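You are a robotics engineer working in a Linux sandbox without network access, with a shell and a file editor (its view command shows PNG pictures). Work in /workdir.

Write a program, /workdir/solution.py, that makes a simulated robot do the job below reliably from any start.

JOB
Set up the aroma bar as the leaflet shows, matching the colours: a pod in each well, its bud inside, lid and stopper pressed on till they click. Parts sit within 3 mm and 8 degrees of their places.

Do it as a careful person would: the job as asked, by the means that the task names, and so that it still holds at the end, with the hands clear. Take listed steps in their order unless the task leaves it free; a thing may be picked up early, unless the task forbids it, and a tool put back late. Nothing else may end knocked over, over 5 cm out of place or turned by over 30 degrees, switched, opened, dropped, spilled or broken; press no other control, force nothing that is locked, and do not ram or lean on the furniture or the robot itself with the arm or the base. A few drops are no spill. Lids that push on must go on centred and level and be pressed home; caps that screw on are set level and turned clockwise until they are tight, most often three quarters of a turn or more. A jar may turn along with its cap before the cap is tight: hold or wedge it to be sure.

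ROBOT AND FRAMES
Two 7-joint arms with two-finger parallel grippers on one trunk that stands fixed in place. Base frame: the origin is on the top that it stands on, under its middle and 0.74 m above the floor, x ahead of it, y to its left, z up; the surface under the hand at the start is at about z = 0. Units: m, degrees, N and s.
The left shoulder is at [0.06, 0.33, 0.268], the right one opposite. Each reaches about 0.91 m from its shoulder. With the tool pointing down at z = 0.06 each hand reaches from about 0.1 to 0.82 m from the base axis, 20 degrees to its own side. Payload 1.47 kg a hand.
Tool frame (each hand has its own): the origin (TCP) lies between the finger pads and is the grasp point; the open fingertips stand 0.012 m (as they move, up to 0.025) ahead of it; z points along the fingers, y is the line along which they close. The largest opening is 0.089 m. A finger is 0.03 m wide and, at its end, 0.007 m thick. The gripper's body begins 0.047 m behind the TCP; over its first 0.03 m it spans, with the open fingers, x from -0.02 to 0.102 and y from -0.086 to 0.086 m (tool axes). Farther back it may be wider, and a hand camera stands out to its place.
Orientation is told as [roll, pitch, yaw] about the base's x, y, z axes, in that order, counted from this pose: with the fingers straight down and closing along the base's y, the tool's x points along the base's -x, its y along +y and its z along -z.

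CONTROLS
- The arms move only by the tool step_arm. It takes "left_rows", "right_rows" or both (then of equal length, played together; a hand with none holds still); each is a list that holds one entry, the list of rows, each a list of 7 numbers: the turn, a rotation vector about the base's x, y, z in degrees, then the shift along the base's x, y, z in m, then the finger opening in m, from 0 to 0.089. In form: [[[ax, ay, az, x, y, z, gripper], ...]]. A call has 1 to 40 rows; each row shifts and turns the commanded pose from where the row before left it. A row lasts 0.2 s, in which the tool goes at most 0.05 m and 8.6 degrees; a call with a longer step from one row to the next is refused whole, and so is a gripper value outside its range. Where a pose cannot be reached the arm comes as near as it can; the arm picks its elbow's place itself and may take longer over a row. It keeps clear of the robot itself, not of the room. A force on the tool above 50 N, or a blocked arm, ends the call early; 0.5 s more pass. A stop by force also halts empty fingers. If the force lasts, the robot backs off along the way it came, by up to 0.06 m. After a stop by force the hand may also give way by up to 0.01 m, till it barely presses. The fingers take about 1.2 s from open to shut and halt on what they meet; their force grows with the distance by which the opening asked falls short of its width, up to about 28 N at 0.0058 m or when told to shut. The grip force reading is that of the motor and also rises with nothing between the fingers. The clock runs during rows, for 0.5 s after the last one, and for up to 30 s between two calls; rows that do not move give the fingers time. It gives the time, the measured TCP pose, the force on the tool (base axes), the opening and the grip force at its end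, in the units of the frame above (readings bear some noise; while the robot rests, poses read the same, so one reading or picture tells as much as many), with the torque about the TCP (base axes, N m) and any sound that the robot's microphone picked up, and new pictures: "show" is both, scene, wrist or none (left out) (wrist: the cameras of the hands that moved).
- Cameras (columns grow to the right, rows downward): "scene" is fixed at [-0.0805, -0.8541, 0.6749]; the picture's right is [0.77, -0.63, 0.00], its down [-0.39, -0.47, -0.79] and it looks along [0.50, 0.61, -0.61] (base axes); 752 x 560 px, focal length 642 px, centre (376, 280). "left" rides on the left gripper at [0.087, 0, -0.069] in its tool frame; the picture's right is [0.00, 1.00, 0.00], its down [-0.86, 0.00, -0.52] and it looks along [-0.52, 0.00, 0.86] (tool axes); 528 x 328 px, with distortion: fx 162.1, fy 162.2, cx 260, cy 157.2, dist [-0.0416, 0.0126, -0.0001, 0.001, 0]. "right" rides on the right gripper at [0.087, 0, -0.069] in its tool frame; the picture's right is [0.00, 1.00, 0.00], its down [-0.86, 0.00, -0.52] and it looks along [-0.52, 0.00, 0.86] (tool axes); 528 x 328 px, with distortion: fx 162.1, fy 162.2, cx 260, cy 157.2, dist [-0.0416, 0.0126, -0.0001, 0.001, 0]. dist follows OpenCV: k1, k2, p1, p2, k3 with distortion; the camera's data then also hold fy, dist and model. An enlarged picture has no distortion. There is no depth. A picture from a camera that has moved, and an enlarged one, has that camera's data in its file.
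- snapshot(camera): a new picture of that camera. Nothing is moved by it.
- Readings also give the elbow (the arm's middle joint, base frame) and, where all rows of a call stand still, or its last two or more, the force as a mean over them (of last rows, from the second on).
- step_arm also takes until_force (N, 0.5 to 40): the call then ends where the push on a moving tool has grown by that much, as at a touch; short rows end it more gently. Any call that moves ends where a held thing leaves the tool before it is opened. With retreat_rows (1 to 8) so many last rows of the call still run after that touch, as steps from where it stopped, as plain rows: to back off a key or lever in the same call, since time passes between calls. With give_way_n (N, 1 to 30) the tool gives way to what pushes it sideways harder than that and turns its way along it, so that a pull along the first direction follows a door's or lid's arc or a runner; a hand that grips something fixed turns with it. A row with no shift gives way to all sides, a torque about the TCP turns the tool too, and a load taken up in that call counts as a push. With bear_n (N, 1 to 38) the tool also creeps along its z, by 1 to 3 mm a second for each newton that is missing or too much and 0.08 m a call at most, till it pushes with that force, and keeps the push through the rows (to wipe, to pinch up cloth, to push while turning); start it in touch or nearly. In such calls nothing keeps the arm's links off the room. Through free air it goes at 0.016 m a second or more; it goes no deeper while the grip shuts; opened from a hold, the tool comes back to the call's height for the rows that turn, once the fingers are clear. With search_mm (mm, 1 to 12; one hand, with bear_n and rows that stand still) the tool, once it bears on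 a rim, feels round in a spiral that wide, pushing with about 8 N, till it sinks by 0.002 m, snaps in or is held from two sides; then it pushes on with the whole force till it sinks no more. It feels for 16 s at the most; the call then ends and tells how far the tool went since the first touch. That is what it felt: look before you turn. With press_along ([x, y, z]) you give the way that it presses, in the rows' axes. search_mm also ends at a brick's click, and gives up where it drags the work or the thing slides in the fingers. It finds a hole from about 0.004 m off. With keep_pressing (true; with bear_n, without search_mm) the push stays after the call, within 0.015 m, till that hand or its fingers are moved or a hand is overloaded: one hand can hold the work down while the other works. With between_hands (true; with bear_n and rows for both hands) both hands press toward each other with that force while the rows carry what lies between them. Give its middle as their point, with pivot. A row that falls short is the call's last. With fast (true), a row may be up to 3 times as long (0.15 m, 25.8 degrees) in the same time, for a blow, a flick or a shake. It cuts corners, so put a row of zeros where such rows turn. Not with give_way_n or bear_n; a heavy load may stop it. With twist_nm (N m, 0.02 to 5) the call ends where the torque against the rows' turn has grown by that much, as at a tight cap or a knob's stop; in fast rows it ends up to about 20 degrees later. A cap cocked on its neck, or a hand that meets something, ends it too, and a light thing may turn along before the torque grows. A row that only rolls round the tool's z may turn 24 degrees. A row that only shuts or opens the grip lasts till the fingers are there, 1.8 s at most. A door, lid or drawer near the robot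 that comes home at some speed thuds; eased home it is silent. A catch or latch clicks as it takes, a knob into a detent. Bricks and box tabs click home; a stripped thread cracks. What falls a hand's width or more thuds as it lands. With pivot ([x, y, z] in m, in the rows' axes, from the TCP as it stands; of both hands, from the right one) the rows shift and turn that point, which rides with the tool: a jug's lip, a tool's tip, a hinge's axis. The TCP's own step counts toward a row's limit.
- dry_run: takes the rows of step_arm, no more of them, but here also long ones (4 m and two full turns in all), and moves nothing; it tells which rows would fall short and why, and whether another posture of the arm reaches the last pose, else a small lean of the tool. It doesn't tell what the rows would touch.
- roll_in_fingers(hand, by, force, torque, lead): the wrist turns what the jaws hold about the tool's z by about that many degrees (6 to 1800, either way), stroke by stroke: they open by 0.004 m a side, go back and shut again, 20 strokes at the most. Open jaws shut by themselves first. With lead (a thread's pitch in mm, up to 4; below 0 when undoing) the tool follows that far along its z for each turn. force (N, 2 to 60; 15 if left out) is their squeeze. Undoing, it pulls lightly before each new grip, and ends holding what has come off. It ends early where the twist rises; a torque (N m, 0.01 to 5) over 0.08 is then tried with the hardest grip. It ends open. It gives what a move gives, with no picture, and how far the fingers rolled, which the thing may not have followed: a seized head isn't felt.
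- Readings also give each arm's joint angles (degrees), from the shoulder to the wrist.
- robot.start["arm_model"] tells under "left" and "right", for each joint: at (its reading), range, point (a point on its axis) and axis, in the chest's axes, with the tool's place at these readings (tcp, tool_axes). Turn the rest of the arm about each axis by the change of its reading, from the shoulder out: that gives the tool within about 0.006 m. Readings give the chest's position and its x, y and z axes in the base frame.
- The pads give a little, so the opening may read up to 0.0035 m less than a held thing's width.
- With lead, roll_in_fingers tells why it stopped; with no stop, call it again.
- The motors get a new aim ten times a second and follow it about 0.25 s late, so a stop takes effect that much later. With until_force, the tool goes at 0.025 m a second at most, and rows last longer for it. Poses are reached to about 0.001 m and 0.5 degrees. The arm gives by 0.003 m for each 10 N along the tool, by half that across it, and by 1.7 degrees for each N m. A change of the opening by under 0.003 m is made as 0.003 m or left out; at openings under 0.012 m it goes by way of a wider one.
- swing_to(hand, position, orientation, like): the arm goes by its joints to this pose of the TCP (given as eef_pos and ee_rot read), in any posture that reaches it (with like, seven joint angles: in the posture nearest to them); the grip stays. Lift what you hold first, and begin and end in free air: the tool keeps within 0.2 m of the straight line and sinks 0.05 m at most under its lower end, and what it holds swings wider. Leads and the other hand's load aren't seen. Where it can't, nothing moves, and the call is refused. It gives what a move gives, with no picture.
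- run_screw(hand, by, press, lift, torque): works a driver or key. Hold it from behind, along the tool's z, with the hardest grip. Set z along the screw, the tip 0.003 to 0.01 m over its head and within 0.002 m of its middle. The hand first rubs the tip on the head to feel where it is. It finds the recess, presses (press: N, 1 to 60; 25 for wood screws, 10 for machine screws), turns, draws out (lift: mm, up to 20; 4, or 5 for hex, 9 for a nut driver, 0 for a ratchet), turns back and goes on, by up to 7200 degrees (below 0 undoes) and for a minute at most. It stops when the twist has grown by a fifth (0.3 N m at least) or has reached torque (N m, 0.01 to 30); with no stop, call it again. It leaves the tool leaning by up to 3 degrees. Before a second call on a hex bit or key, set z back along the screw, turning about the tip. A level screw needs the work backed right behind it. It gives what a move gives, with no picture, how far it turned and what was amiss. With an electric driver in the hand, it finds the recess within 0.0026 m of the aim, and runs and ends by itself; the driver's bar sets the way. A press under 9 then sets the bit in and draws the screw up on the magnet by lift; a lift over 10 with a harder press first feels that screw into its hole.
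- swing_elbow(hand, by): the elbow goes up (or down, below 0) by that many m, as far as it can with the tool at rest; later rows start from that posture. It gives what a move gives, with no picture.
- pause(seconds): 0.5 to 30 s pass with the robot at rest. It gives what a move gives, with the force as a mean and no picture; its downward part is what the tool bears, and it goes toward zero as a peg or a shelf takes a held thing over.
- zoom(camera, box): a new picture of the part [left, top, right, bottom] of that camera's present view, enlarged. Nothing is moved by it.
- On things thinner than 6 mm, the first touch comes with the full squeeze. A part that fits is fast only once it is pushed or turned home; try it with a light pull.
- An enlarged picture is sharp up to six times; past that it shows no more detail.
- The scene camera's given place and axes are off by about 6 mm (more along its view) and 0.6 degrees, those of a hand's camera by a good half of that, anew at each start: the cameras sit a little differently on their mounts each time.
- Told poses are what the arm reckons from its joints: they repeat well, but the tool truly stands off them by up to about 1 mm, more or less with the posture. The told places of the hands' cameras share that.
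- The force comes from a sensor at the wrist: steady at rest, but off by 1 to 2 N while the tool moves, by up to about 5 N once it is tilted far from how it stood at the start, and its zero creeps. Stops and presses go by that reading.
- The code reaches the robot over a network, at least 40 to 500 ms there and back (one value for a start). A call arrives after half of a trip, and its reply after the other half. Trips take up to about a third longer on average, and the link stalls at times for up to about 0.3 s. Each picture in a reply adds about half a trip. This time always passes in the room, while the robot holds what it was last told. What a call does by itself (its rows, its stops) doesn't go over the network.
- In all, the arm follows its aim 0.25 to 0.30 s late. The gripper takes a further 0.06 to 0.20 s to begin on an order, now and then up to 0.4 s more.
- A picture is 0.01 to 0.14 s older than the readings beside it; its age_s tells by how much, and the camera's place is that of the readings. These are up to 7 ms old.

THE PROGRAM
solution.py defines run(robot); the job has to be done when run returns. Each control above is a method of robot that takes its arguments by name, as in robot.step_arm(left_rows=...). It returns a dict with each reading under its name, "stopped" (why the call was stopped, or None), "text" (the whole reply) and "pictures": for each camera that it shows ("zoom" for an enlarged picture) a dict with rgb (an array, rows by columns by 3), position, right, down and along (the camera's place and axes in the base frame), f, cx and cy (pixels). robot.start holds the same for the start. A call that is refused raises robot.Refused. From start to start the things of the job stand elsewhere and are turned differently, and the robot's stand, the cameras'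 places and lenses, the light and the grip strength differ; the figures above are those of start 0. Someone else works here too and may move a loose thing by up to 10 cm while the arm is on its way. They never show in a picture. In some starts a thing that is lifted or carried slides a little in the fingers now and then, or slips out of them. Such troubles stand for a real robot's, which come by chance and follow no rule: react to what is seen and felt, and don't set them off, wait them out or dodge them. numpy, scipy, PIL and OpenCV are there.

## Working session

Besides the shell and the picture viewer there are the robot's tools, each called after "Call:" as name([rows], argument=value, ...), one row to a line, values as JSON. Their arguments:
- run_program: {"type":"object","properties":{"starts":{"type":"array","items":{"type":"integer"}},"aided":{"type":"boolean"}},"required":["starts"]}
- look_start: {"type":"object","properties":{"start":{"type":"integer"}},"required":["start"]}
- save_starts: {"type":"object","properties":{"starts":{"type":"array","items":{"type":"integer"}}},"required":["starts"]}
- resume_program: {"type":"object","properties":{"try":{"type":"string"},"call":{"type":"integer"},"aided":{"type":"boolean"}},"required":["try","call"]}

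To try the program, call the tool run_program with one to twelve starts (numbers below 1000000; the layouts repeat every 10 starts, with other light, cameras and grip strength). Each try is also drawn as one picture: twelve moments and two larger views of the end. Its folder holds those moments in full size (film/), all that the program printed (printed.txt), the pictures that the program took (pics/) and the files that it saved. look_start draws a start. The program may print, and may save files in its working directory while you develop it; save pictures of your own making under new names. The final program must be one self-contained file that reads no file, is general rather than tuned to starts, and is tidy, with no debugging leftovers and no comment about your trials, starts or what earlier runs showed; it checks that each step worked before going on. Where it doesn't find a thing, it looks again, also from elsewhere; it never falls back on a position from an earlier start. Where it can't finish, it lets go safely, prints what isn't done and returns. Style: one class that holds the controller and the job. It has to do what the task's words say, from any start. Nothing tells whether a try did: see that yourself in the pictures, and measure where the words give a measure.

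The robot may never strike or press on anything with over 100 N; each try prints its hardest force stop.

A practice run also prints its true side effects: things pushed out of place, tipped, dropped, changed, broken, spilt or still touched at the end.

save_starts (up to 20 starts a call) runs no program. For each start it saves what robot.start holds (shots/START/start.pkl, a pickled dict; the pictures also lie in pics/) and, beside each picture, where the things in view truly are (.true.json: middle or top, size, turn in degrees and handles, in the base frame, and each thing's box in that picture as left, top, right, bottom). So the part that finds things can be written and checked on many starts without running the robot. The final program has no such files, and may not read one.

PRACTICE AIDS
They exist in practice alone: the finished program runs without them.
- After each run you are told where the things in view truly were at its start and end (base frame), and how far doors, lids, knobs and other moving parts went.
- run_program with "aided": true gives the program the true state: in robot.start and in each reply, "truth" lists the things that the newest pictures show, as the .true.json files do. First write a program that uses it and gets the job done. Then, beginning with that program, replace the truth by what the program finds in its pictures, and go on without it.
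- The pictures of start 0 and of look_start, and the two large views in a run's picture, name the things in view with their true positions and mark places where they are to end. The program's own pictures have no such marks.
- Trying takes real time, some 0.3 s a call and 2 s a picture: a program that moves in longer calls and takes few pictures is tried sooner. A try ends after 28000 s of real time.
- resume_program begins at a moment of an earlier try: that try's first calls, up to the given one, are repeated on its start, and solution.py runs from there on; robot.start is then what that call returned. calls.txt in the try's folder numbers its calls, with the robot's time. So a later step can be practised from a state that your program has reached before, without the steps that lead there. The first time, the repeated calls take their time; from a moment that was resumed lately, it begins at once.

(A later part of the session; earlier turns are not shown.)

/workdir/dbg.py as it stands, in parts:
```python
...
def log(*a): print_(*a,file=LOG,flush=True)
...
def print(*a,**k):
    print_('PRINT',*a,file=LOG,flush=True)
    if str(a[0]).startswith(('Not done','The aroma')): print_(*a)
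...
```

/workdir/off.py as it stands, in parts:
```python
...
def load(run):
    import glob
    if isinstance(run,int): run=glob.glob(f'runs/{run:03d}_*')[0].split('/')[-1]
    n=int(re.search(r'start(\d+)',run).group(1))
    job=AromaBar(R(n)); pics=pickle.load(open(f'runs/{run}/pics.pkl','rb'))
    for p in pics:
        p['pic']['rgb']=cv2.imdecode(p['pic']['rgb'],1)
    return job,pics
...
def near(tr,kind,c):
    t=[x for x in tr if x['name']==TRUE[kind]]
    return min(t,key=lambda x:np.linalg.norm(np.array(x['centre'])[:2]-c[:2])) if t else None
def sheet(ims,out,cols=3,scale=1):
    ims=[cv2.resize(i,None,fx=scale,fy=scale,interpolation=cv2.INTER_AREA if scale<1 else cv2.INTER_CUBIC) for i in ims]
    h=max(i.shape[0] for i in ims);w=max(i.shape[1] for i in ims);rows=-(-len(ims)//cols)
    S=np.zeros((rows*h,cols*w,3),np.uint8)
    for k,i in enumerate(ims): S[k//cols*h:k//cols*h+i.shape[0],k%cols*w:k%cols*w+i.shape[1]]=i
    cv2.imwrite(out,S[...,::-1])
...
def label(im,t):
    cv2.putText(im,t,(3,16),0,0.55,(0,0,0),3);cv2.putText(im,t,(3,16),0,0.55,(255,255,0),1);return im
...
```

```bash
cd /workdir; for s in 50 51 52 53 54 55 56 57 58 59; do echo == $s; grep -E "PRINT|REFUSED|STOP|SHORT|SLID|FAILED" runs/027_start$s/log.txt | cut -c1-260; done
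```

```text
== 50
  [193] STOP stopped in row 1 (right hand): the held thing left the tool; the commanded pose is now the measured  [([0.2034, 0.725, 0.3796], 0.0141, 0.0), ([0.4584, -0.0968, 0.0323], 0.0217, 2.5)]
PRINT The violet bud: it slipped out of the fingers.
  [209] STOP stopped in row 1 (right hand): the held thing left the tool; the commanded pose is now the measured  [([0.2034, 0.725, 0.3796], 0.0141, 0.0), ([0.4644, -0.1134, 0.0327], 0.0203, 1.7)]
[480 633s]   grip SLID violet stopper was [-0.1, 0.0, 22.0] seen [-1.1, -0.2, 22.9] [ 0.32  0.   -0.95] 0.88 ('true', [1.1, -0.4, 22.1], 0) 0.0192 25.6
PRINT The violet stopper: there is no clear way for the arm.
PRINT The violet stopper: there is no clear way for the arm.
PRINT The violet stopper: there is no clear way for the arm.
PRINT The violet stopper: it was not found.
PRINT The violet stopper: it was not found.
    t=time.process_time();r=super().install(p);s.L('INSTALLED' if p.placed else 'FAILED',p.name,'cpu %.1f'%(time.process_time()-t));return r
== 51
[67 99s]   grip SLID green pod was [8.2, 0.0, 15.5] seen [8.7, -0.5, 15.7] [-0.4   0.01 -0.92] 0.49 ('true', [8.2, 0.0, 15.5], 0) 0.0561 28.2
[126 169s]   grip SLID violet pod was [-0.3, -0.0, 13.5] seen [-1.1, -0.1, 15.0] [ 0.09  0.   -1.  ] 0.48 ('true', [-0.7, -0.6, 13.2], 0) 0.0555 27.8
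[130 172s]   grip SLID violet pod was [-1.1, -0.0, 15.0] seen [-0.8, -0.0, 13.9] [ 0.02 -0.   -1.  ] 0.56 ('true', [-0.7, -0.6, 13.7], 5) 0.0555 28.3
PRINT The aroma bar is set up.
== 52
PRINT The violet pod: the fingers did not close on it properly.
[251 371s]   grip SLID orange bud was [-0.0, -0.0, 35.9] seen [-5.2, -0.9, 47.2] [-0.26  0.02 -0.97] 0.78 ('true', [0.4, 0.3, 39.0], 90) 0.0101 2.6
[279 416s]   grip SLID orange bud was [3.2, -0.0, 24.0] seen [3.2, -1.0, 23.5] [-0.51 -0.01  0.86] 0.8 ('true', [1.3, 0.1, 22.8], 116) 0.0204 2.4
PRINT The orange bud: no free place can be reached.
PRINT The orange bud: the fingers did not close on it properly.
  [477] STOP stopped in row 1 (right hand): the held thing left the tool; the commanded pose is now the measured  [([0.2035, 0.7242, 0.379], 0.0144, 0.0), ([0.2753, -0.2553, 0.1005], 0.0199, 0.0)]
  [480] STOP stopped in row 1 (right hand): the held thing left the tool; the commanded pose is now the measured  [([0.2035, 0.7242, 0.379], 0.0144, 0.1), ([0.2758, -0.2549, 0.099], 0.0204, 0.0)]
[537 779s]   grip SLID green stopper was [0.0, 0.0, 22.7] seen [-0.0, -0.1, 22.7] [ 0.31 -0.   -0.95] 0.72 ('true', [-0.6, -0.1, 22.2], 0) 0.0192 27.9
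[540 781s]   grip SLID green stopper was [-0.0, -0.0, 22.7] seen [-0.5, 0.2, 23.5] [ 0.  0. -1.] 0.87 ('true', [-0.5, -0.8, 22.6], 18) 0.0192 27.9
[582 833s]   grip SLID orange stopper was [-0.2, 0.0, 22.3] seen [-0.2, -0.1, 22.5] [ 0.32 -0.   -0.95] 0.66 ('true', [0.1, -0.5, 22.3], 1) 0.0192 27.9
[585 837s]   grip SLID orange stopper was [-0.2, -0.0, 22.5] seen [-0.3, 0.1, 22.7] [ 0.    0.01 -1.  ] 0.79 ('true', [-0.5, -0.7, 22.6], 18) 0.0192 27.5
[588 838s]   grip SLID orange stopper was [-0.3, 0.0, 22.7] seen [-0.2, -0.1, 22.2] [ 0.31  0.01 -0.95] 0.62 ('true', [-0.5, -0.4, 22.2], 1) 0.0192 27.6
[591 840s]   grip SLID orange stopper was [-0.2, -0.0, 22.2] seen [-0.2, 0.2, 23.4] [ 0.    0.01 -1.  ] 0.8 ('true', [-0.3, -0.2, 23.5], 18) 0.0192 28.0
[594 842s]   grip SLID orange stopper was [-0.2, 0.0, 23.4] seen [-0.4, 0.1, 21.8] [ 0.31  0.01 -0.95] 0.67 ('true', [-0.5, -0.1, 22.5], 1) 0.0192 28.3
PRINT The orange stopper: it does not stay put in the fingers.
[596 844s]   grip SLID orange stopper was [-0.4, 0.0, 21.8] seen [-0.4, 0.3, 22.5] [ 0.    0.01 -1.  ] 0.9 ('true', [-0.1, -0.4, 21.7], 18) 0.0192 27.3
[618 878s]   grip SLID orange stopper was [-0.1, -0.0, 22.0] seen [0.0, -0.3, 22.2] [ 0.31  0.01 -0.95] 0.65 ('true', [0.3, 0.1, 21.5], 0) 0.0192 26.6
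[621 882s]   grip SLID orange stopper was [0.0, -0.0, 22.2] seen [0.1, 0.2, 21.8] [-0.    0.01 -1.  ] 0.8 ('true', [0.5, -0.5, 21.3], 18) 0.0192 27.0
[624 883s]   grip SLID orange stopper was [0.1, 0.0, 21.8] seen [0.2, -0.1, 22.0] [ 0.31  0.   -0.95] 0.65 ('true', [-0.5, -0.3, 21.6], 0) 0.0192 26.7
[627 885s]   grip SLID orange stopper was [0.2, -0.0, 22.0] seen [-1.1, 0.4, 24.0] [-0.    0.02 -1.  ] 0.79 ('true', [0.3, -0.1, 22.0], 18) 0.0192 26.9
[630 887s]   grip SLID orange stopper was [-1.1, 0.0, 24.0] seen [-1.1, -0.3, 22.9] [ 0.3   0.01 -0.95] 0.67 ('true', [-0.5, -0.6, 21.7], 0) 0.0192 26.5
PRINT The orange stopper: it does not stay put in the fingers.
[632 890s]   grip SLID orange stopper was [-1.1, -0.0, 22.9] seen [-0.6, 0.0, 23.3] [-0.01  0.   -1.  ] 0.8 ('true', [0.6, -0.6, 22.2], 17) 0.0192 26.4
PRINT The aroma bar is set up.
== 53
[61 113s]   grip SLID green pod was [8.7, -0.0, 15.4] seen [8.1, -0.4, 13.9] [-0.34  0.01 -0.94] 0.69 ('true', [9.5, -0.0, 14.8], 0) 0.0559 28.0
  [226] STOP stopped in row 2 (right hand): the held thing left the tool; the commanded pose is now the measured  [([0.2033, 0.7248, 0.3797], 0.0139, 0.1), ([0.2371, -0.2086, 0.1139], 0.0108, 0.0)]
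PRINT The orange bud: it slipped out of the fingers.
[271 452s]   grip SLID orange bud was [-0.1, 0.0, 37.5] seen [-4.4, -0.4, 48.4] [-0.26 -0.01 -0.96] 0.86 ('true', [1.3, -1.1, 39.7], 111) 0.0113 1.9
  [308] STOP stopped in row 16 (right hand): the held thing left the tool; the commanded pose is now the measured [([0.2033, 0.7248, 0.3797], 0.0139, 0.1), ([0.3978, -0.2291, 0.0296], 0.018, 1.6)]
PRINT The orange lid: it was not found.
PRINT The orange lid: it was not found.
PRINT The orange lid: there is no clear way for the arm.
PRINT The orange lid: it was not found.
PRINT The orange lid: it was not found.
    t=time.process_time();r=super().install(p);s.L('INSTALLED' if p.placed else 'FAILED',p.name,'cpu %.1f'%(time.process_time()-t));return r
== 54
[153 224s]   grip SLID green bud was [4.0, -0.0, 22.3] seen [2.3, -0.4, 19.5] [ 1.   -0.01 -0.02] 0.84 ('true', [4.3, 0.3, 22.0], 0) 0.0207 2.7
PRINT The green bud: its place cannot be reached with this grip.
PRINT The green bud: it stands on end in its pod, out of reach.
PRINT The green bud: it stands on end in its pod, out of reach.
PRINT The green bud: it was not found.
REFUSED swing_to {'hand': 'left', 'position': [0.20978244657110573, 0.3108949596937436, 0.21000000000037183], 'orientation': [0.0, 0.0, -120.00000000000001], 'like': [7.379003826879193, -75.43326863437831, 0.0, 167.67455996781797, -0.0024094748635586677, 87.76
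PRINT The green bud: it found no way there; nothing moved.
PRINT The green bud: it was not found.
    t=time.process_time();r=super().install(p);s.L('INSTALLED' if p.placed else 'FAILED',p.name,'cpu %.1f'%(time.process_time()-t));return r
== 55
[93 140s]   grip SLID orange pod was [0.3, 0.0, 13.3] seen [0.2, 0.3, 15.4] [ 0.01  0.   -1.  ] 0.62 ('true', [0.4, 0.8, 16.0], 0) 0.0551 28.4
  [263] STOP stopped in row 2 (left hand): the held thing left the tool; the commanded pose is now the measured o [([0.4636, 0.0727, 0.0491], 0.0201, 0.2), ([0.2042, -0.7248, 0.3797], 0.0141, 0.1)]
PRINT The violet bud: it slipped out of the fingers.
  [279] STOP stopped in row 1 (left hand): the held thing left the tool; the commanded pose is now the measured o [([0.4638, 0.0727, 0.0326], 0.0262, 1.1), ([0.2043, -0.7248, 0.3797], 0.0141, 0.1)]
  [282] STOP stopped in row 3 (left hand): the held thing left the tool; the commanded pose is now the measured o [([0.4638, 0.0727, 0.0618], 0.0186, 0.0), ([0.2043, -0.7248, 0.3797], 0.0141, 0.1)]
PRINT The violet bud: it slipped out of the fingers.
  [305] STOP stopped in row 2 (left hand): the held thing left the tool; the commanded pose is now the measured o [([0.4633, 0.074, 0.0493], 0.0171, 0.0), ([0.2042, -0.7248, 0.3797], 0.0141, 0.1)]
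PRINT The violet bud: it slipped out of the fingers.
PRINT The violet bud: it was not found.
PRINT The green lid: there is no clear way for the arm.
PRINT The green lid: there is no clear way for the arm.
    t=time.process_time();r=super().install(p);s.L('INSTALLED' if p.placed else 'FAILED',p.name,'cpu %.1f'%(time.process_time()-t));return r
== 56
[386 532s]   grip SLID orange stopper was [0.1, -0.0, 22.0] seen [-0.1, 0.1, 21.8] [ 0.32  0.   -0.95] 0.68 ('true', [-0.1, -0.2, 21.8], 1) 0.0192 27.5
[389 534s]   grip SLID orange stopper was [-0.1, 0.0, 21.8] seen [-0.1, 0.8, 22.4] [ 0.01  0.03 -1.  ] 0.79 ('true', [-0.5, 0.4, 21.6], 19) 0.0192 27.4
[392 536s]   grip SLID orange stopper was [-0.1, 0.0, 22.4] seen [-0.2, 0.5, 21.8] [ 0.33  0.01 -0.94] 0.66 ('true', [-0.3, 0.8, 21.3], 1) 0.0192 27.8
[395 537s]   grip SLID orange stopper was [-0.2, 0.0, 21.8] seen [-0.1, 0.6, 21.9] [ 0.02  0.02 -1.  ] 0.79 ('true', [-0.1, -0.1, 21.2], 19) 0.0192 27.3
[398 539s]   grip SLID orange stopper was [-0.1, 0.0, 21.9] seen [-0.2, 0.5, 21.9] [ 0.33  0.01 -0.94] 0.67 ('true', [-0.6, 0.1, 21.7], 1) 0.0192 27.5
PRINT The orange stopper: it does not stay put in the fingers.
[420 573s]   grip SLID orange stopper was [0.4, 0.0, 21.5] seen [0.1, 0.5, 21.2] [ 0.32  0.01 -0.95] 0.73 ('true', [0.6, 0.2, 21.5], 0) 0.0192 25.7
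[423 576s]   grip SLID orange stopper was [0.1, 0.0, 21.2] seen [0.2, 0.7, 21.1] [ 0.01  0.02 -1.  ] 0.79 ('true', [-0.3, 0.4, 20.3], 19) 0.0192 25.7
[426 578s]   grip SLID orange stopper was [0.2, 0.0, 21.1] seen [0.1, 0.1, 21.1] [ 0.33  0.01 -0.94] 0.66 ('true', [0.4, 0.2, 20.7], 1) 0.0192 25.6
PRINT The orange stopper: its place cannot be reached with this grip.
[428 580s]   grip SLID orange stopper was [0.1, 0.0, 21.1] seen [0.2, 0.8, 21.2] [ 0.01  0.02 -1.  ] 0.88 ('true', [-0.7, -0.0, 21.2], 19) 0.0192 26.1
[430 582s]   grip SLID orange stopper was [0.2, 0.0, 21.2] seen [0.1, 0.4, 21.2] [ 0.33  0.01 -0.94] 0.8 ('true', [0.6, 0.1, 21.1], 1) 0.0192 25.9
[432 584s]   grip SLID orange stopper was [0.1, 0.0, 21.2] seen [0.3, 0.4, 20.9] [ 0.01  0.02 -1.  ] 0.85 ('true', [0.3, -0.3, 21.4], 19) 0.0192 26.0
[474 653s]   grip SLID orange stopper was [0.1, 0.0, 21.7] seen [0.0, 0.4, 20.9] [ 0.31  0.01 -0.95] 0.65 ('true', [-0.2, -0.2, 21.1], 0) 0.0192 27.8
PRINT The orange stopper: it does not go in.
[583 758s]   grip SLID orange stopper was [0.0, 0.0, 20.9] seen [-0.1, 0.9, 21.8] [ 0.    0.02 -1.  ] 0.85 ('true', [-0.3, 0.3, 21.7], 18) 0.02 28.3
[586 760s]   grip SLID orange stopper was [-0.1, 0.0, 21.8] seen [-0.2, 0.4, 21.3] [ 0.31  0.02 -0.95] 0.82 ('true', [0.5, -0.1, 21.9], 0) 0.02 27.6
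[588 762s]   grip SLID orange stopper was [-0.2, 0.0, 21.3] seen [-0.1, 0.5, 21.6] [-0.    0.02 -1.  ] 0.85 ('true', [-0.5, 0.2, 21.9], 18) 0.02 28.0
[645 847s]   grip SLID orange stopper was [-0.1, 0.0, 21.2] seen [-0.3, 0.2, 21.3] [ 0.32 -0.01 -0.95] 0.69 ('true', [0.2, -0.3, 20.7], 0) 0.0192 28.2
PRINT The orange stopper: it does not go in.
[758 959s]   grip SLID orange stopper was [-0.3, 0.0, 21.3] seen [-0.1, 0.5, 21.6] [ 0.01  0.01 -1.  ] 0.85 ('true', [-0.1, 0.0, 20.6], 19) 0.0196 28.0
PRINT The violet stopper: the fingers did not close on it properly.
[882 1144s]   grip SLID violet stopper was [-0.6, 0.0, 21.6] seen [-0.7, 0.6, 21.3] [ 0.31  0.01 -0.95] 0.68 ('true', [-1.1, 0.4, 21.8], 1) 0.0192 28.0
[885 1146s]   grip SLID violet stopper was [-0.7, 0.0, 21.3] seen [-0.7, 1.0, 21.7] [ 0.01  0.02 -1.  ] 0.84 ('true', [-0.8, 0.5, 21.2], 18) 0.0192 27.9
[888 1148s]   grip SLID violet stopper was [-0.7, 0.0, 21.7] seen [-0.8, 0.3, 21.2] [ 0.32  0.01 -0.95] 0.69 ('true', [-1.1, -0.2, 21.8], 1) 0.0192 28.0
[891 1149s]   grip SLID violet stopper was [-0.8, 0.0, 21.2] seen [-0.8, 0.9, 21.5] [ 0.01  0.02 -1.  ] 0.83 ('true', [-1.3, -0.2, 21.6], 19) 0.0192 27.4
[894 1151s]   grip SLID violet stopper was [-0.8, 0.0, 21.5] seen [-0.8, 0.2, 21.3] [ 0.32  0.02 -0.95] 0.69 ('true', [-0.5, -0.1, 21.3], 1) 0.0192 27.2
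PRINT The violet stopper: it does not stay put in the fingers.
    t=time.process_time();r=super().install(p);s.L('INSTALLED' if p.placed else 'FAILED',p.name,'cpu %.1f'%(time.process_time()-t));return r
== 57
[171 253s]   grip SLID orange bud was [-0.1, -0.0, 18.8] seen [-0.4, 0.1, 23.8] [ 0.95  0.   -0.32] 0.72 ('true', [-0.1, 0.7, 18.7], 0) 0.0209 1.7
[174 254s]   grip SLID orange bud was [-0.4, 0.0, 23.8] seen [-1.9, -0.4, 20.8] [ 1.    0.01 -0.02] 0.7 ('true', [0.0, 0.3, 18.2], 19) 0.0209 1.5
PRINT The green lid: there is no clear way for the arm.
PRINT The aroma bar is set up.
== 58
[62 107s]   grip SLID green pod was [-5.0, -0.0, 15.5] seen [-7.4, 0.5, 21.0] [ 0.12  0.   -0.99] 0.51 ('true', [-5.0, 0.8, 15.7], 0) 0.0558 27.9
REFUSED swing_to {'hand': 'left', 'position': [0.08033626399074534, 0.25642030422683654, 0.09502703395251567], 'orientation': [0.0, -29.999999999999993, 105.0], 'like': [74.78930156479522, -47.246969910835894, 0.0, 176.8489381458806, -0.10225127049971176, 80.4
PRINT The violet pod: it found no way there; nothing moved.
REFUSED swing_to {'hand': 'left', 'position': [0.08033626399074534, 0.25642030422683654, 0.09502703395251567], 'orientation': [0.0, -29.999999999999993, 105.0], 'like': [74.78930156479522, -47.246969910835894, 0.0, 176.8489381458806, -0.10225127049971176, 80.4
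PRINT The violet pod: it found no way there; nothing moved.
REFUSED swing_to {'hand': 'left', 'position': [0.08033626399074534, 0.25642030422683654, 0.09502703395251567], 'orientation': [0.0, -29.999999999999993, 105.0], 'like': [74.78930156479522, -47.246969910835894, 0.0, 176.8489381458806, -0.10225127049971176, 80.4
PRINT The violet pod: it found no way there; nothing moved.
REFUSED swing_to {'hand': 'left', 'position': [0.12152108542944645, 0.23817527541964545, 0.09502703395251567], 'orientation': [0.0, 29.999999999999993, -120.00000000000001], 'like': [88.69546132309613, -47.66334622909784, 0.0, 177.63116252785156, -15.473363589
PRINT The violet pod: it found no way there; nothing moved.
REFUSED swing_to {'hand': 'left', 'position': [0.057824402700059646, 0.22213267185236127, 0.09502703395251569], 'orientation': [0.0, 29.999999999999993, -30.000000000000036], 'like': [59.50000500708719, -47.42422709339318, 0.0, 177.46812440700262, 14.637969473
PRINT The violet pod: it found no way there; nothing moved.
REFUSED swing_to {'hand': 'left', 'position': [0.057824402700059646, 0.22213267185236127, 0.09502703395251569], 'orientation': [0.0, 29.999999999999993, -30.000000000000036], 'like': [59.50000500708719, -47.42422709339318, 0.0, 177.46812440700262, 14.637969473
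PRINT The violet pod: it found no way there; nothing moved.
    t=time.process_time();r=super().install(p);s.L('INSTALLED' if p.placed else 'FAILED',p.name,'cpu %.1f'%(time.process_time()-t));return r
== 59
PRINT The green pod: the fingers did not close on it properly.
[151 228s]   grip SLID violet pod was [-0.2, -0.0, 13.6] seen [-0.2, -0.2, 18.4] [ 0.01 -0.   -1.  ] 0.51 ('true', [0.5, -0.7, 18.8], 0) 0.0547 27.8
[155 232s]   grip SLID violet pod was [-0.2, -0.0, 18.4] seen [-2.0, -0.3, 23.1] [-0.05 -0.   -1.  ] 0.48 ('true', [0.4, -0.8, 18.3], 0) 0.0547 27.6
  [377] STOP stopped in row 6 (right hand): the held thing left the tool; the commanded pose is now the measured  [([0.2044, 0.7243, 0.3792], 0.0144, 0.0), ([0.5149, -0.4029, 0.1216], 0.0076, 0.1)]
PRINT The green stopper: it slipped out of the fingers.
[473 722s]   grip SLID orange stopper was [-1.0, -0.0, 21.3] seen [-1.1, -0.1, 21.5] [ 0.32 -0.   -0.95] 0.61 ('true', [0.3, 0.2, 21.9], 0) 0.0194 26.6
[476 725s]   grip SLID orange stopper was [-1.1, -0.0, 21.5] seen [0.0, -0.1, 19.1] [ 0.55  0.01 -0.84] 0.71 ('true', [-0.1, 0.6, 22.0], 19) 0.0194 26.4
PRINT The orange stopper: its place cannot be reached with this grip.
[478 728s]   grip SLID orange stopper was [0.0, -0.0, 19.1] seen [-0.7, 0.0, 20.7] [ 0.26  0.02 -0.96] 0.85 ('true', [0.9, 0.7, 21.9], 33) 0.0194 26.4
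[481 731s]   grip SLID orange stopper was [-0.7, 0.0, 20.7] seen [-0.5, -0.1, 21.5] [-0.04  0.01 -1.  ] 0.86 ('true', [0.8, 0.2, 21.6], 16) 0.0194 26.8
[504 769s]   grip SLID orange stopper was [0.2, -0.0, 21.6] seen [0.3, 0.3, 21.0] [-0.3   0.01 -0.95] 0.67 ('true', [0.4, -0.3, 22.0], 0) 0.0194 27.9
[507 771s]   grip SLID orange stopper was [0.3, 0.0, 21.0] seen [0.4, -0.3, 21.5] [ 0.  0. -1.] 0.82 ('true', [-0.1, -0.6, 22.3], 17) 0.0194 28.2
[510 774s]   grip SLID orange stopper was [0.4, -0.0, 21.5] seen [0.5, 0.3, 20.7] [-0.3   0.01 -0.96] 0.68 ('true', [0.4, -0.2, 21.9], 0) 0.0194 27.7
[513 777s]   grip SLID orange stopper was [0.5, 0.0, 20.7] seen [0.6, 0.0, 21.0] [ 0.01  0.   -1.  ] 0.83 ('true', [0.1, -0.7, 21.0], 17) 0.0194 27.9
[516 779s]   grip SLID orange stopper was [0.6, 0.0, 21.0] seen [0.7, 0.2, 21.5] [-0.3   0.02 -0.95] 0.63 ('true', [0.9, -0.1, 21.7], 1) 0.0194 27.4
PRINT The orange stopper: it does not stay put in the fingers.
[518 782s]   grip SLID orange stopper was [0.7, 0.0, 21.5] seen [0.3, 0.2, 20.3] [ 0.    0.01 -1.  ] 0.75 ('true', [0.4, -0.7, 20.6], 18) 0.0194 27.7
[520 784s]   grip SLID orange stopper was [0.3, 0.0, 20.3] seen [0.5, -0.4, 21.1] [ 0.31  0.01 -0.95] 0.75 ('true', [1.4, -0.7, 21.6], 0) 0.0194 27.7
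[543 822s]   grip SLID orange stopper was [0.2, -0.0, 21.9] seen [0.2, -0.4, 20.8] [ 0.3   0.   -0.95] 0.58 ('true', [-0.1, -1.7, 21.3], 0) 0.0194 26.6
PRINT The orange stopper: its place cannot be reached with this grip.
[545 824s]   grip SLID orange stopper was [0.2, -0.0, 20.8] seen [-1.3, 0.7, 22.0] [-0.02  0.02 -1.  ] 0.79 ('true', [-0.5, 0.9, 22.6], 18) 0.0194 27.0
[548 827s]   grip SLID orange stopper was [-1.3, 0.0, 22.0] seen [-0.9, -0.4, 22.2] [ 0.28  0.01 -0.96] 0.72 ('true', [0.5, -1.0, 21.4], 1) 0.0194 26.7
PRINT The aroma bar is set up.
```

```bash
cd /workdir && cat > slides.py <<'E'
import re,glob,ast,numpy as np
n=0
for f in sorted(glob.glob('runs/*/log.txt')):
    held=None
    for l in open(f):
        m=re.search(r"\('true', (\[.*?\]), (\d+)\)",l)
        if not m: continue
        v=np.array(ast.literal_eval(m[1]));t=int(m[2])
        if '  held' in l: held=(v,t);first=True
        elif '  grip' in l and held and first:
            first=False;n+=1
            d=v-held[0]
            if np.abs(d).max()>1.5 or abs(t-held[1])>3: print(f[5:17],l[:45].strip(),d.round(1),held[1],t,l.split()[-2:])
print(n)
E
python3 slides.py
```

```text
016_start9/l [1179 1629s]   grip [0.1, 0.1, 19.4] [ 0.06 [ 0.   0.2 -0.2] 21 4 ['0.0576', '27.8']
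016_start9/l [1223 1676s]   grip [0.6, 0.0, 19.9] [ 0.04 - [ 1.   0.6 -0.5] 20 1 ['0.0576', '28.0']
016_start9/l [1267 1724s]   grip [-0.0, 0.3, 20.0] [ 0.04 [-0.6  0.4  0.2] 21 1 ['0.0576', '28.4']
016_start9/l [1310 1770s]   grip [-0.6, 0.3, 19.6] [ 0.05 [-0.5  0.5 -0.5] 21 2 ['0.0576', '28.2']
016_start9/l [1353 1819s]   grip [0.9, 0.8, 20.0] [ 0.04 - [ 0.1  0.9 -0.1] 21 2 ['0.0576', '28.3']
017_start0/l [128 192s]   grip SLID violet pod was [0.6, - [-0.1  0.5  5. ] 0 0 ['0.0547', '27.8']
017_start0/l [477 652s]   grip  violet stopper was [-5.1, [ 0.8 -0.1  0.1] 180 105 ['0.0192', '27.9']
017_start1/l [68 116s]   grip  green pod was [8.3, -0.0, 1 [ 1.7 -0.4 -0.5] 0 0 ['0.056', '27.7']
022_start0/l [96 468s]   grip  violet bud was [-0.7, -0.0, [-0.4  0.3 -0.6] 90 113 ['0.012', '1.4']
022_start0/l [162 571s]   grip  violet bud was [-0.1, -0.0 [-0.1  0.5 -1. ] 90 72 ['0.012', '1.6']
027_start50/ [439 568s]   grip  violet stopper was [-5.7, [0.  0.2 0.1] 180 105 ['0.0192', '28.2']
027_start50/ [460 603s]   grip  violet stopper was [-3.9, [-0.1  0.7 -0.9] 90 1 ['0.0192', '27.3']
027_start52/ [279 416s]   grip SLID orange bud was [3.2, - [-1.2  0.3  1. ] 90 116 ['0.0204', '2.4']
027_start53/ [271 452s]   grip SLID orange bud was [-0.1, [ 0.6 -1.1  1.1] 90 111 ['0.0113', '1.9']
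027_start53/ [305 514s]   grip  orange bud was [2.9, -0.0, [ 1.7  0.9 -0.5] 90 78 ['0.0187', '2.1']
027_start53/ [379 635s]   grip  orange bud was [-0.4, 0.0, [ 0.3 -1.3  0.6] 90 56 ['0.012', '1.7']
027_start55/ [93 140s]   grip SLID orange pod was [0.3, 0. [0.5 0.9 2.7] 0 0 ['0.0551', '28.4']
027_start55/ [194 286s]   grip  green bud was [-0.2, -0.0, [ 1.3 -0.3  0.6] 90 60 ['0.0129', '2.5']
027_start56/ [453 619s]   grip  orange stopper was [-4.2, [ 1.3 -0.4  0.2] 90 0 ['0.0188', '27.3']
027_start56/ [840 1077s]   grip  violet stopper was [-5.8, [ 1.2 -0.5 -0.3] 179 105 ['0.0192', '26.0']
027_start56/ [861 1113s]   grip  violet stopper was [-4.3, [ 0.5 -0.3  0.2] 90 1 ['0.0192', '26.1']
027_start57/ [148 215s]   grip  green bud was [3.4, -0.0, [-1.1  0.3 -1.6] 0 4 ['0.0212', '1.5']
027_start59/ [151 228s]   grip SLID violet pod was [-0.2, [-0.2 -0.1  5.7] 0 0 ['0.0547', '27.8']
027_start59/ [391 590s]   grip  green stopper was [0.4, -0 [-2.4 -0.6  0.1] 90 90 ['0.0186', '27.9']
027_start59/ [413 630s]   grip  green stopper was [-3.8, 0 [-1.9  0.   2. ] 90 1 ['0.0186', '27.6']
027_start59/ [435 667s]   grip  green stopper was [-0.6, 0 [1.7 0.2 0.3] 0 1 ['0.0194', '27.2']
027_start59/ [647 983s]   grip  violet stopper was [-0.8, [ 2.   0.3 -0.4] 0 0 ['0.0194', '25.9']
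183
```

```bash
cd /workdir && sed -n '/INSTALLED orange bud/,$p' runs/027_start55/log.txt | grep -v "^    sv" | cut -c1-230 | head -60
```

```text
[248 376s] INSTALLED orange bud cpu 2.6
[252 381s] locate violet bud [463.4, 72.8, 14.0] tilt 90 hd 153 sc 0.80 | err [-1.6, 0.8, -0.0] true tilt 0 yaw -29.0
[252 381s]   take left cost 3.7 tilt 0 -> 0 spot [0.0, 0.0, 18.7] goal [230.9, 54.5, 73.5] [33.0, 20.0, 0.0, 127.0, -0.0, 33.0, 5.0]
  [263] STOP stopped in row 2 (left hand): the held thing left the tool; the commanded pose is now the measured o [([0.4636, 0.0727, 0.0491], 0.0201, 0.2), ([0.2042, -0.7248, 0.3797], 0.0141, 0.1)]
PRINT The violet bud: it slipped out of the fingers.
[269 407s] locate violet bud [463.8, 73.0, 14.0] tilt 90 hd -26 sc 0.85 | err [-1.2, 1.0, -0.0] true tilt 0 yaw -27.0
[269 407s]   take left cost 3.4 tilt 0 -> 0 spot [0.0, 0.0, 18.7] goal [230.9, 54.5, 73.5] [32.0, 20.0, 0.0, 127.0, -0.0, 33.0, 7.0]
  [279] STOP stopped in row 1 (left hand): the held thing left the tool; the commanded pose is now the measured o [([0.4638, 0.0727, 0.0326], 0.0262, 1.1), ([0.2043, -0.7248, 0.3797], 0.0141, 0.1)]
  [282] STOP stopped in row 3 (left hand): the held thing left the tool; the commanded pose is now the measured o [([0.4638, 0.0727, 0.0618], 0.0186, 0.0), ([0.2043, -0.7248, 0.3797], 0.0141, 0.1)]
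PRINT The violet bud: it slipped out of the fingers.
[288 435s] locate violet bud [463.2, 73.6, 14.0] tilt 90 hd 158 sc 0.80 | err [-0.8, 0.6, -0.0] true tilt 0 yaw -26.0
[288 435s]   take left cost 3.1 tilt 0 -> 0 spot [0.0, 0.0, 18.7] goal [230.9, 54.5, 73.5] [32.0, 20.0, 0.0, 127.0, -0.0, 33.0, 11.0]
  [305] STOP stopped in row 2 (left hand): the held thing left the tool; the commanded pose is now the measured o [([0.4633, 0.074, 0.0493], 0.0171, 0.0), ([0.2042, -0.7248, 0.3797], 0.0141, 0.1)]
PRINT The violet bud: it slipped out of the fingers.
[341 512s] survey cpu 7.8 {'plinth': [0.295, 0.127, 220.9], 'leaflet': [0.503, 0.011, -132.85], 'block': [0.313, -0.051, 44.9], 'dish': [0.465, 0.073, 47.25]} [[0.85, 0.16], [0.01, -0.02]]
[355 538s]   plinth [295.1, 126.1] 220.48 [0.98 0.97 0.98 0.98] ([0.295, 0.126, 0.014], -139.0)
[355 538s] calib right [-0.4, -3.8, 2.2] [-0.05 -0.19 -0.28]
[361 546s]   find violet bud 2 None
[369 556s]   find violet bud 2 None
[377 565s]   find violet bud 2 None
[412 608s] survey cpu 7.8 {'plinth': [0.295, 0.128, 220.85], 'leaflet': [0.506, 0.011, -133.6], 'block': [0.315, -0.049, 44.9], 'dish': [0.464, 0.073, 47.95]} [[0.85, 0.16], [0.23, -0.45]]
[419 626s]   budtop violet bud False None ([71.3, 58.3, 1.0], 60, [0.029, 0.059])
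[420 626s]   plinth [294.9, 125.7] 220.66 [0.94] ([0.295, 0.126, 0.014], -139.0)
[420 626s]   find violet bud 2 None
PRINT The violet bud: it was not found.
[424 629s]   budtop violet bud False None ([71.4, 60.1, 1.0], 60, [0.029, 0.059])
[425 629s]   plinth [294.8, 125.7] 220.61 [0.93] ([0.295, 0.126, 0.014], -139.0)
[425 629s]   find violet bud 2 None
[434 638s] locate violet bud [463.9, 74.8, 14.0] tilt 90 hd -26 sc 0.74 | err [-1.1, 1.8, -0.0] true tilt 0 yaw -21.0
[434 638s]   take left cost 3.3 tilt 0 -> 0 spot [0.0, 0.0, 18.7] goal [230.5, 54.8, 73.5] [32.0, 20.0, 0.0, 127.0, -0.0, 33.0, 7.0]
[459 679s]   held [0.3, 0.0, 18.6] ('true', [2.3, -0.0, 18.4], 0) cmd 0.015100000000000002 0.0156 2.2
[461 682s]   plinth [294.5, 126.0] 220.84 [0.51] ([0.295, 0.126, 0.014], -139.0)
[462 682s]   grip  violet bud was [0.3, 0.0, 18.6] seen [0.2, 1.9, 19.8] [ 1.    0.   -0.02] 0.6 ('true', [2.3, 0.1, 18.4], 0) 0.0156 2.4
[471 696s]   budtop violet bud [4.4, 0.4, 53.0] (8.1, 1388, array([51., 52., 53., 53.]), 0.73) ([3.5, 0.2, 1.0], 0, [0.034, 0.054])
[471 696s] locate violet bud [234.8, 55.2, 39.0] tilt 0 hd 0 sc 0.00 | err [0.8, 0.2, -5.0] true tilt 0 yaw -141.0
[471 696s] INSTALLED violet bud cpu 26.6
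PRINT The green lid: there is no clear way for the arm.
PRINT The green lid: there is no clear way for the arm.
Traceback (most recent call last):
  File "solution.py", line 1421, in install
    if not (self.clicked and part.kind in CLICKING or self.locate(part)):
                                                      ~~~~~~~~~~~^^^^^^
  File "solution.py", line 1497, in g
    try: return fn(s,*a,**k)
                ~~^^^^^^^^^^
  File "solution.py", line 1524, in locate
    r=super().locate(p,*a,**k);s.L('locate',p.name,s.cmp(p,p.pose));return r
  File "solution.py", line 1049, in locate
    views = self.inspect(part, (0, 18) if in_pod else (8, 42), 0.06, part.shape.radius + 0.03,
  File "solution.py", line 997, in inspect
    self.travel(*pose)
    ~~~~~~~~~~~^^^^^^^
  File "solution.py", line 455, in travel
    for stop in self.route((*self.tool_pose(self.hand), self.joints(self.hand)), end):
                ~~~~~~~~~~^^^^^^^^^^^^^^^^^^^^^^^^^^^^^^^^^^^^^^^^^^^^^^^^^^^^^^^^^^^
  File "solution.py", line 448, in route
    raise RuntimeError("there is no clear way for the arm")
RuntimeError: there is no clear way for the arm
```

```bash
cd /workdir && ls runs/027_start55; sed -n '252,308p' runs/027_start55/calls.txt | cut -c1-200; sed -n '434,462p' runs/027_start55/calls.txt | cut -c1-200
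```

```text
calls.txt
film
film.png
log.txt
pics
pics.pkl
printed.txt
solution.py
252 380.8 s zoom
253 383.4 s swing_to
254 383.6 s zoom
255 385.5 s step_arm
256 388.0 s step_arm
257 392.0 s step_arm
258 393.7 s step_arm
259 395.2 s step_arm
260 396.4 s step_arm
261 397.8 s step_arm
262 399.0 s step_arm
263 399.9 s step_arm
264 401.3 s step_arm
265 403.2 s step_arm
266 404.8 s swing_to
267 405.0 s zoom
268 406.6 s swing_to
269 406.8 s zoom
270 408.9 s swing_to
271 409.1 s zoom
272 410.9 s step_arm
273 413.5 s step_arm
274 417.4 s step_arm
275 418.8 s step_arm
276 420.3 s step_arm
277 421.4 s step_arm
278 422.9 s step_arm
279 424.6 s step_arm
280 426.1 s step_arm
281 427.3 s step_arm
282 428.3 s step_arm
283 429.8 s step_arm
284 431.7 s step_arm
285 433.2 s swing_to
286 433.4 s zoom
287 434.9 s swing_to
288 435.1 s zoom
289 437.1 s swing_to
290 437.3 s zoom
291 439.2 s step_arm
292 441.8 s step_arm
293 445.7 s step_arm
294 447.0 s step_arm
295 448.5 s step_arm
296 449.7 s step_arm
297 451.2 s step_arm
298 452.3 s step_arm
299 453.8 s step_arm
300 455.3 s step_arm
301 456.8 s step_arm
302 458.3 s step_arm
303 459.8 s step_arm
304 460.9 s step_arm
305 461.8 s step_arm
306 463.1 s step_arm
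307 464.1 s step_arm
308 465.6 s swing_to
434 638.6 s zoom
435 641.3 s swing_to
436 641.5 s zoom
437 643.4 s step_arm
438 645.9 s step_arm
439 649.9 s step_arm
440 651.2 s step_arm
441 652.7 s step_arm
442 654.0 s step_arm
443 655.5 s step_arm
444 657.0 s step_arm
445 658.5 s step_arm
446 659.6 s step_arm
447 661.1 s step_arm
448 662.3 s step_arm
449 663.8 s step_arm
450 665.3 s step_arm
451 666.8 s step_arm
452 668.2 s step_arm
453 669.8 s step_arm
454 671.2 s step_arm
455 672.7 s step_arm
456 674.8 s step_arm
457 676.0 s step_arm
458 677.1 s step_arm
459 679.0 s step_arm
460 681.7 s swing_to
461 681.9 s zoom
462 682.3 s zoom
```

```bash
cd /workdir && grep -h "held" runs/027_start*/log.txt | grep -E "cmd 0.0[12]" | cut -c1-150
```

```text
[148 207s]   held [0.0, 0.0, 18.6] ('true', [1.3, -0.6, 18.3], 0) cmd 0.0199 0.0207 2.6
[171 238s]   held [0.2, 0.0, 19.0] ('true', [0.5, -0.1, 18.9], 0) cmd 0.0205 0.0203 2.5
[212 297s]   held [-0.3, -0.0, 18.7] ('true', [1.9, -0.6, 18.9], 61) cmd 0.0187 0.0188 2.7
[162 214s]   held [-3.5, -0.0, 21.1] ('true', [-2.6, -0.2, 21.1], 0) cmd 0.0193 0.0205 3.3
[190 256s]   held [-4.2, -0.0, 20.2] ('true', [-4.5, -0.1, 20.4], 0) cmd 0.0193 0.0205 2.3
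[215 294s]   held [-0.1, 0.0, 18.6] ('true', [1.8, 0.5, 18.6], 0) cmd 0.0199 0.0208 2.5
[168 248s]   held [-0.5, -0.0, 18.6] ('true', [0.3, 0.3, 18.4], 0) cmd 0.0199 0.0204 1.5
[195 294s]   held [3.6, 0.0, 20.8] ('true', [5.9, -0.2, 20.3], 0) cmd 0.0199 0.0209 1.6
[276 412s]   held [3.2, -0.0, 24.0] ('true', [2.5, -0.2, 21.8], 90) cmd 0.0193 0.0204 2.4
[298 450s]   held [0.1, -0.0, 18.7] ('true', [-0.9, 0.3, 18.6], 120) cmd 0.0193 0.0204 1.6
[384 575s]   held [-0.5, 0.0, 18.9] ('true', [-2.2, -0.4, 18.3], 0) cmd 0.0187 0.0197 2.6
[149 255s]   held [3.4, -0.0, 21.0] ('true', [4.3, -0.9, 20.9], 0) cmd 0.0205 0.0211 1.7
[176 308s]   held [3.7, 0.0, 20.6] ('true', [5.3, -1.0, 20.5], 0) cmd 0.0199 0.0209 1.5
[269 450s]   held [-0.1, 0.0, 37.5] ('true', [0.7, 0.0, 38.6], 90) cmd 0.010900000000000003 0.0113 1.8
[302 509s]   held [2.9, -0.0, 24.2] ('true', [3.1, -0.2, 23.4], 90) cmd 0.0175 0.0187 2.4
[327 555s]   held [3.6, 0.0, 20.5] ('true', [3.9, 0.7, 20.8], 60) cmd 0.0193 0.0199 1.7
[377 632s]   held [-0.4, 0.0, 37.4] ('true', [-2.0, 0.8, 39.7], 90) cmd 0.010900000000000003 0.012 1.7
[400 675s]   held [-3.1, 0.0, 20.5] ('true', [-3.3, 0.6, 20.5], 2) cmd 0.0193 0.0197 3.0
[425 723s]   held [0.0, -0.0, 18.6] ('true', [2.1, -1.3, 18.7], 0) cmd 0.0199 0.0209 1.6
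[149 221s]   held [4.0, -0.0, 22.3] ('true', [4.5, 0.5, 22.5], 0) cmd 0.0199 0.0207 2.3
[176 263s]   held [4.3, 0.0, 22.5] ('true', [5.4, -0.0, 21.4], 0) cmd 0.0193 0.0204 3.7
[154 231s]   held [-4.1, 0.0, 20.9] ('true', [-3.1, -0.1, 20.8], 0) cmd 0.0193 0.0198 3.0
[192 284s]   held [-0.2, -0.0, 40.5] ('true', [-1.2, -0.0, 38.7], 90) cmd 0.014500000000000002 0.0129 2.8
[213 321s]   held [-0.7, -0.0, 18.8] ('true', [0.3, -0.0, 19.4], 60) cmd 0.0199 0.0209 1.7
[236 359s]   held [-0.2, 0.0, 18.7] ('true', [-1.0, 0.6, 18.7], 0) cmd 0.0205 0.0201 2.2
[459 679s]   held [0.3, 0.0, 18.6] ('true', [2.3, -0.0, 18.4], 0) cmd 0.015100000000000002 0.0156 2.2
[150 216s]   held [-0.0, -0.0, 18.6] ('true', [0.1, 0.4, 19.0], 0) cmd 0.0193 0.0208 1.8
[175 257s]   held [0.2, -0.0, 18.7] ('true', [0.9, -0.1, 18.4], 0) cmd 0.0205 0.0212 1.3
[200 297s]   held [-0.0, 0.0, 18.5] ('true', [-1.5, -0.3, 18.8], 0) cmd 0.0205 0.0212 1.7
[145 212s]   held [3.4, -0.0, 20.6] ('true', [4.9, -0.3, 20.7], 0) cmd 0.0205 0.0212 2.1
[168 250s]   held [-0.1, -0.0, 18.8] ('true', [0.2, 0.4, 18.7], 0) cmd 0.0205 0.0209 1.7
[201 295s]   held [0.2, -0.0, 18.0] ('true', [1.7, 0.0, 18.1], 0) cmd 0.0193 0.02 3.3
[186 281s]   held [-0.3, -0.0, 18.8] ('true', [1.4, 1.4, 18.2], 0) cmd 0.0199 0.0209 1.3
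[213 325s]   held [0.2, 0.0, 18.5] ('true', [0.6, 1.0, 18.4], 0) cmd 0.0193 0.0205 2.4
[238 367s]   held [-0.5, -0.0, 18.7] ('true', [0.2, 1.7, 18.6], 0) cmd 0.0199 0.0209 2.3
```

```bash
cd /workdir && cat off.py; cat T1.py
```

```text
import pickle, sys, re, numpy as np, cv2, importlib, time
import core
from core import *
TRUE={'pod':'aroma pod','bud':'sample bud','lid':'pod lid','stopper':'pod stopper','plinth':'aroma plinth','dish':'sample dish','block':'stopper block','leaflet':'leaflet'}
def mm(v): return np.round(np.asarray(v)*1000,1).tolist()
class R:
    class Refused(Exception): pass
    def __init__(s,n): s.start=pickle.load(open(f'shots/{n%10 if n>59 else n}/start.pkl','rb'))
def load(run):
    import glob
    if isinstance(run,int): run=glob.glob(f'runs/{run:03d}_*')[0].split('/')[-1]
    n=int(re.search(r'start(\d+)',run).group(1))
    job=AromaBar(R(n)); pics=pickle.load(open(f'runs/{run}/pics.pkl','rb'))
    for p in pics:
        p['pic']['rgb']=cv2.imdecode(p['pic']['rgb'],1)
    return job,pics
def view(job,p): return job.view_of(p['hand'],p['pic'])
def truths(pics):
    d={}
    for p in pics:
        for t in p['truth'] or []: d[(t['name'],tuple(t['centre']))]=t
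    return list(d.values())
def near(tr,kind,c):
    t=[x for x in tr if x['name']==TRUE[kind]]
    return min(t,key=lambda x:np.linalg.norm(np.array(x['centre'])[:2]-c[:2])) if t else None
def sheet(ims,out,cols=3,scale=1):
    ims=[cv2.resize(i,None,fx=scale,fy=scale,interpolation=cv2.INTER_AREA if scale<1 else cv2.INTER_CUBIC) for i in ims]
    h=max(i.shape[0] for i in ims);w=max(i.shape[1] for i in ims);rows=-(-len(ims)//cols)
    S=np.zeros((rows*h,cols*w,3),np.uint8)
    for k,i in enumerate(ims): S[k//cols*h:k//cols*h+i.shape[0],k%cols*w:k%cols*w+i.shape[1]]=i
    cv2.imwrite(out,S[...,::-1])
def draw(job,v,im,part,pose,col=(255,255,0)):
    for _,px in job.paint(v,part,pose.centre,job.frame_of(pose.axis)).outlines:
        cv2.polylines(im,[np.rint(px*8).astype(np.int32)],True,col,1,cv2.LINE_AA,3)
def label(im,t):
    cv2.putText(im,t,(3,16),0,0.55,(0,0,0),3);cv2.putText(im,t,(3,16),0,0.55,(255,255,0),1);return im
if __name__=='__main__':
    job,pics=load(int(sys.argv[1]))
    if len(sys.argv)==2:
        for k,p in enumerate(pics): print(p['n'],p['hand'],p['tag'],end='; ')
    else:
        a,b=int(sys.argv[2]),int(sys.argv[3])
        sel=[p for p in pics if a<=p['n']<=b and (len(sys.argv)<7 or sys.argv[6] in str(p['tag']))]
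        sheet([label(p['pic']['rgb'].copy(),f"{p['n']} {p['tag'][-1:]}") for p in sel],'v/o.png',int(sys.argv[4]),float(sys.argv[5]))
def prep(job,pics):
    for h in HANDS:
        sv=[view(job,p) for p in pics if p['hand']==h and p['tag'][-1:]==['survey']][:3]
        if sv: job.balance_colours(sv)
def at(job,pics,*ns):
    sel=[p for p in pics if p['n'] in ns]
    for p in sel: job.mount_error[p['hand']]=p['mount'];job.flats=dict(p['flats']);job.hand=p['hand']
    return sel,[view(job,p) for p in sel]
def part_of(job,name): return [p for p in job.parts if p.name==name][0]
def gray(l,k=300): return np.repeat(np.clip(l*k,0,255).astype(np.uint8)[...,None],3,2)
class T(Dbg):
    def run(s):
        for p in s.parts[:3]: p.placed=True
        s.hand='right';s.flats={'plinth':np.array([.259,-.127,-50.])}
        s.survey()
        for p in s.parts[3:6]:
            p.pose=s.seat_of(p);s.install(p)
JOB=T
```

```bash
cd /workdir && export OMP_NUM_THREADS=1 OPENBLAS_NUM_THREADS=1 && sed -i "s/job,pics=load(int(sys.argv\[1\]))/job,pics=load(int(sys.argv[1]) if sys.argv[1].isdigit() else sys.argv[1])/" off.py && python3 - <<'E'
from off import *
job,pics=load('027_start55')
sel=[p for p in pics if p['n'] in (250,252,254,267,269,271,286,288,290,432,434,436,462,469,471)]
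sheet([label(p['pic']['rgb'].copy(),f"{p['n']} {p['tag'][-1:]}") for p in sel],'v/o.png',3,0.8)
for p in sel:
    t=near(p['truth'],'bud',np.array([.464,.073,0]));print(p['n'],t['centre'],t['size'] if 'size' in t else t, t['tilt'],t['yaw'])
E
```

```text
250 [0.465, 0.072, 0.014] [0.036, 0.023, 0.02] 0 -29.0
252 [0.465, 0.072, 0.014] [0.036, 0.023, 0.02] 0 -29.0
254 [0.465, 0.072, 0.014] [0.036, 0.023, 0.02] 0 -29.0
267 [0.465, 0.072, 0.014] [0.036, 0.023, 0.02] 0 -27.0
269 [0.465, 0.072, 0.014] [0.036, 0.023, 0.02] 0 -27.0
271 [0.465, 0.072, 0.014] [0.036, 0.023, 0.02] 0 -27.0
286 [0.464, 0.073, 0.014] [0.036, 0.023, 0.02] 0 -26.0
288 [0.464, 0.073, 0.014] [0.036, 0.023, 0.02] 0 -26.0
290 [0.464, 0.073, 0.014] [0.036, 0.023, 0.02] 0 -26.0
432 [0.465, 0.073, 0.014] [0.036, 0.023, 0.02] 0 -21.0
434 [0.465, 0.073, 0.014] [0.036, 0.023, 0.02] 0 -21.0
436 [0.465, 0.073, 0.014] [0.036, 0.023, 0.02] 0 -21.0
462 [0.375, 0.177, 0.044] [0.036, 0.023, 0.02] 60 27.0
469 [0.375, 0.177, 0.044] [0.036, 0.023, 0.02] 60 27.0
471 [0.375, 0.177, 0.044] [0.036, 0.023, 0.02] 60 27.0
```

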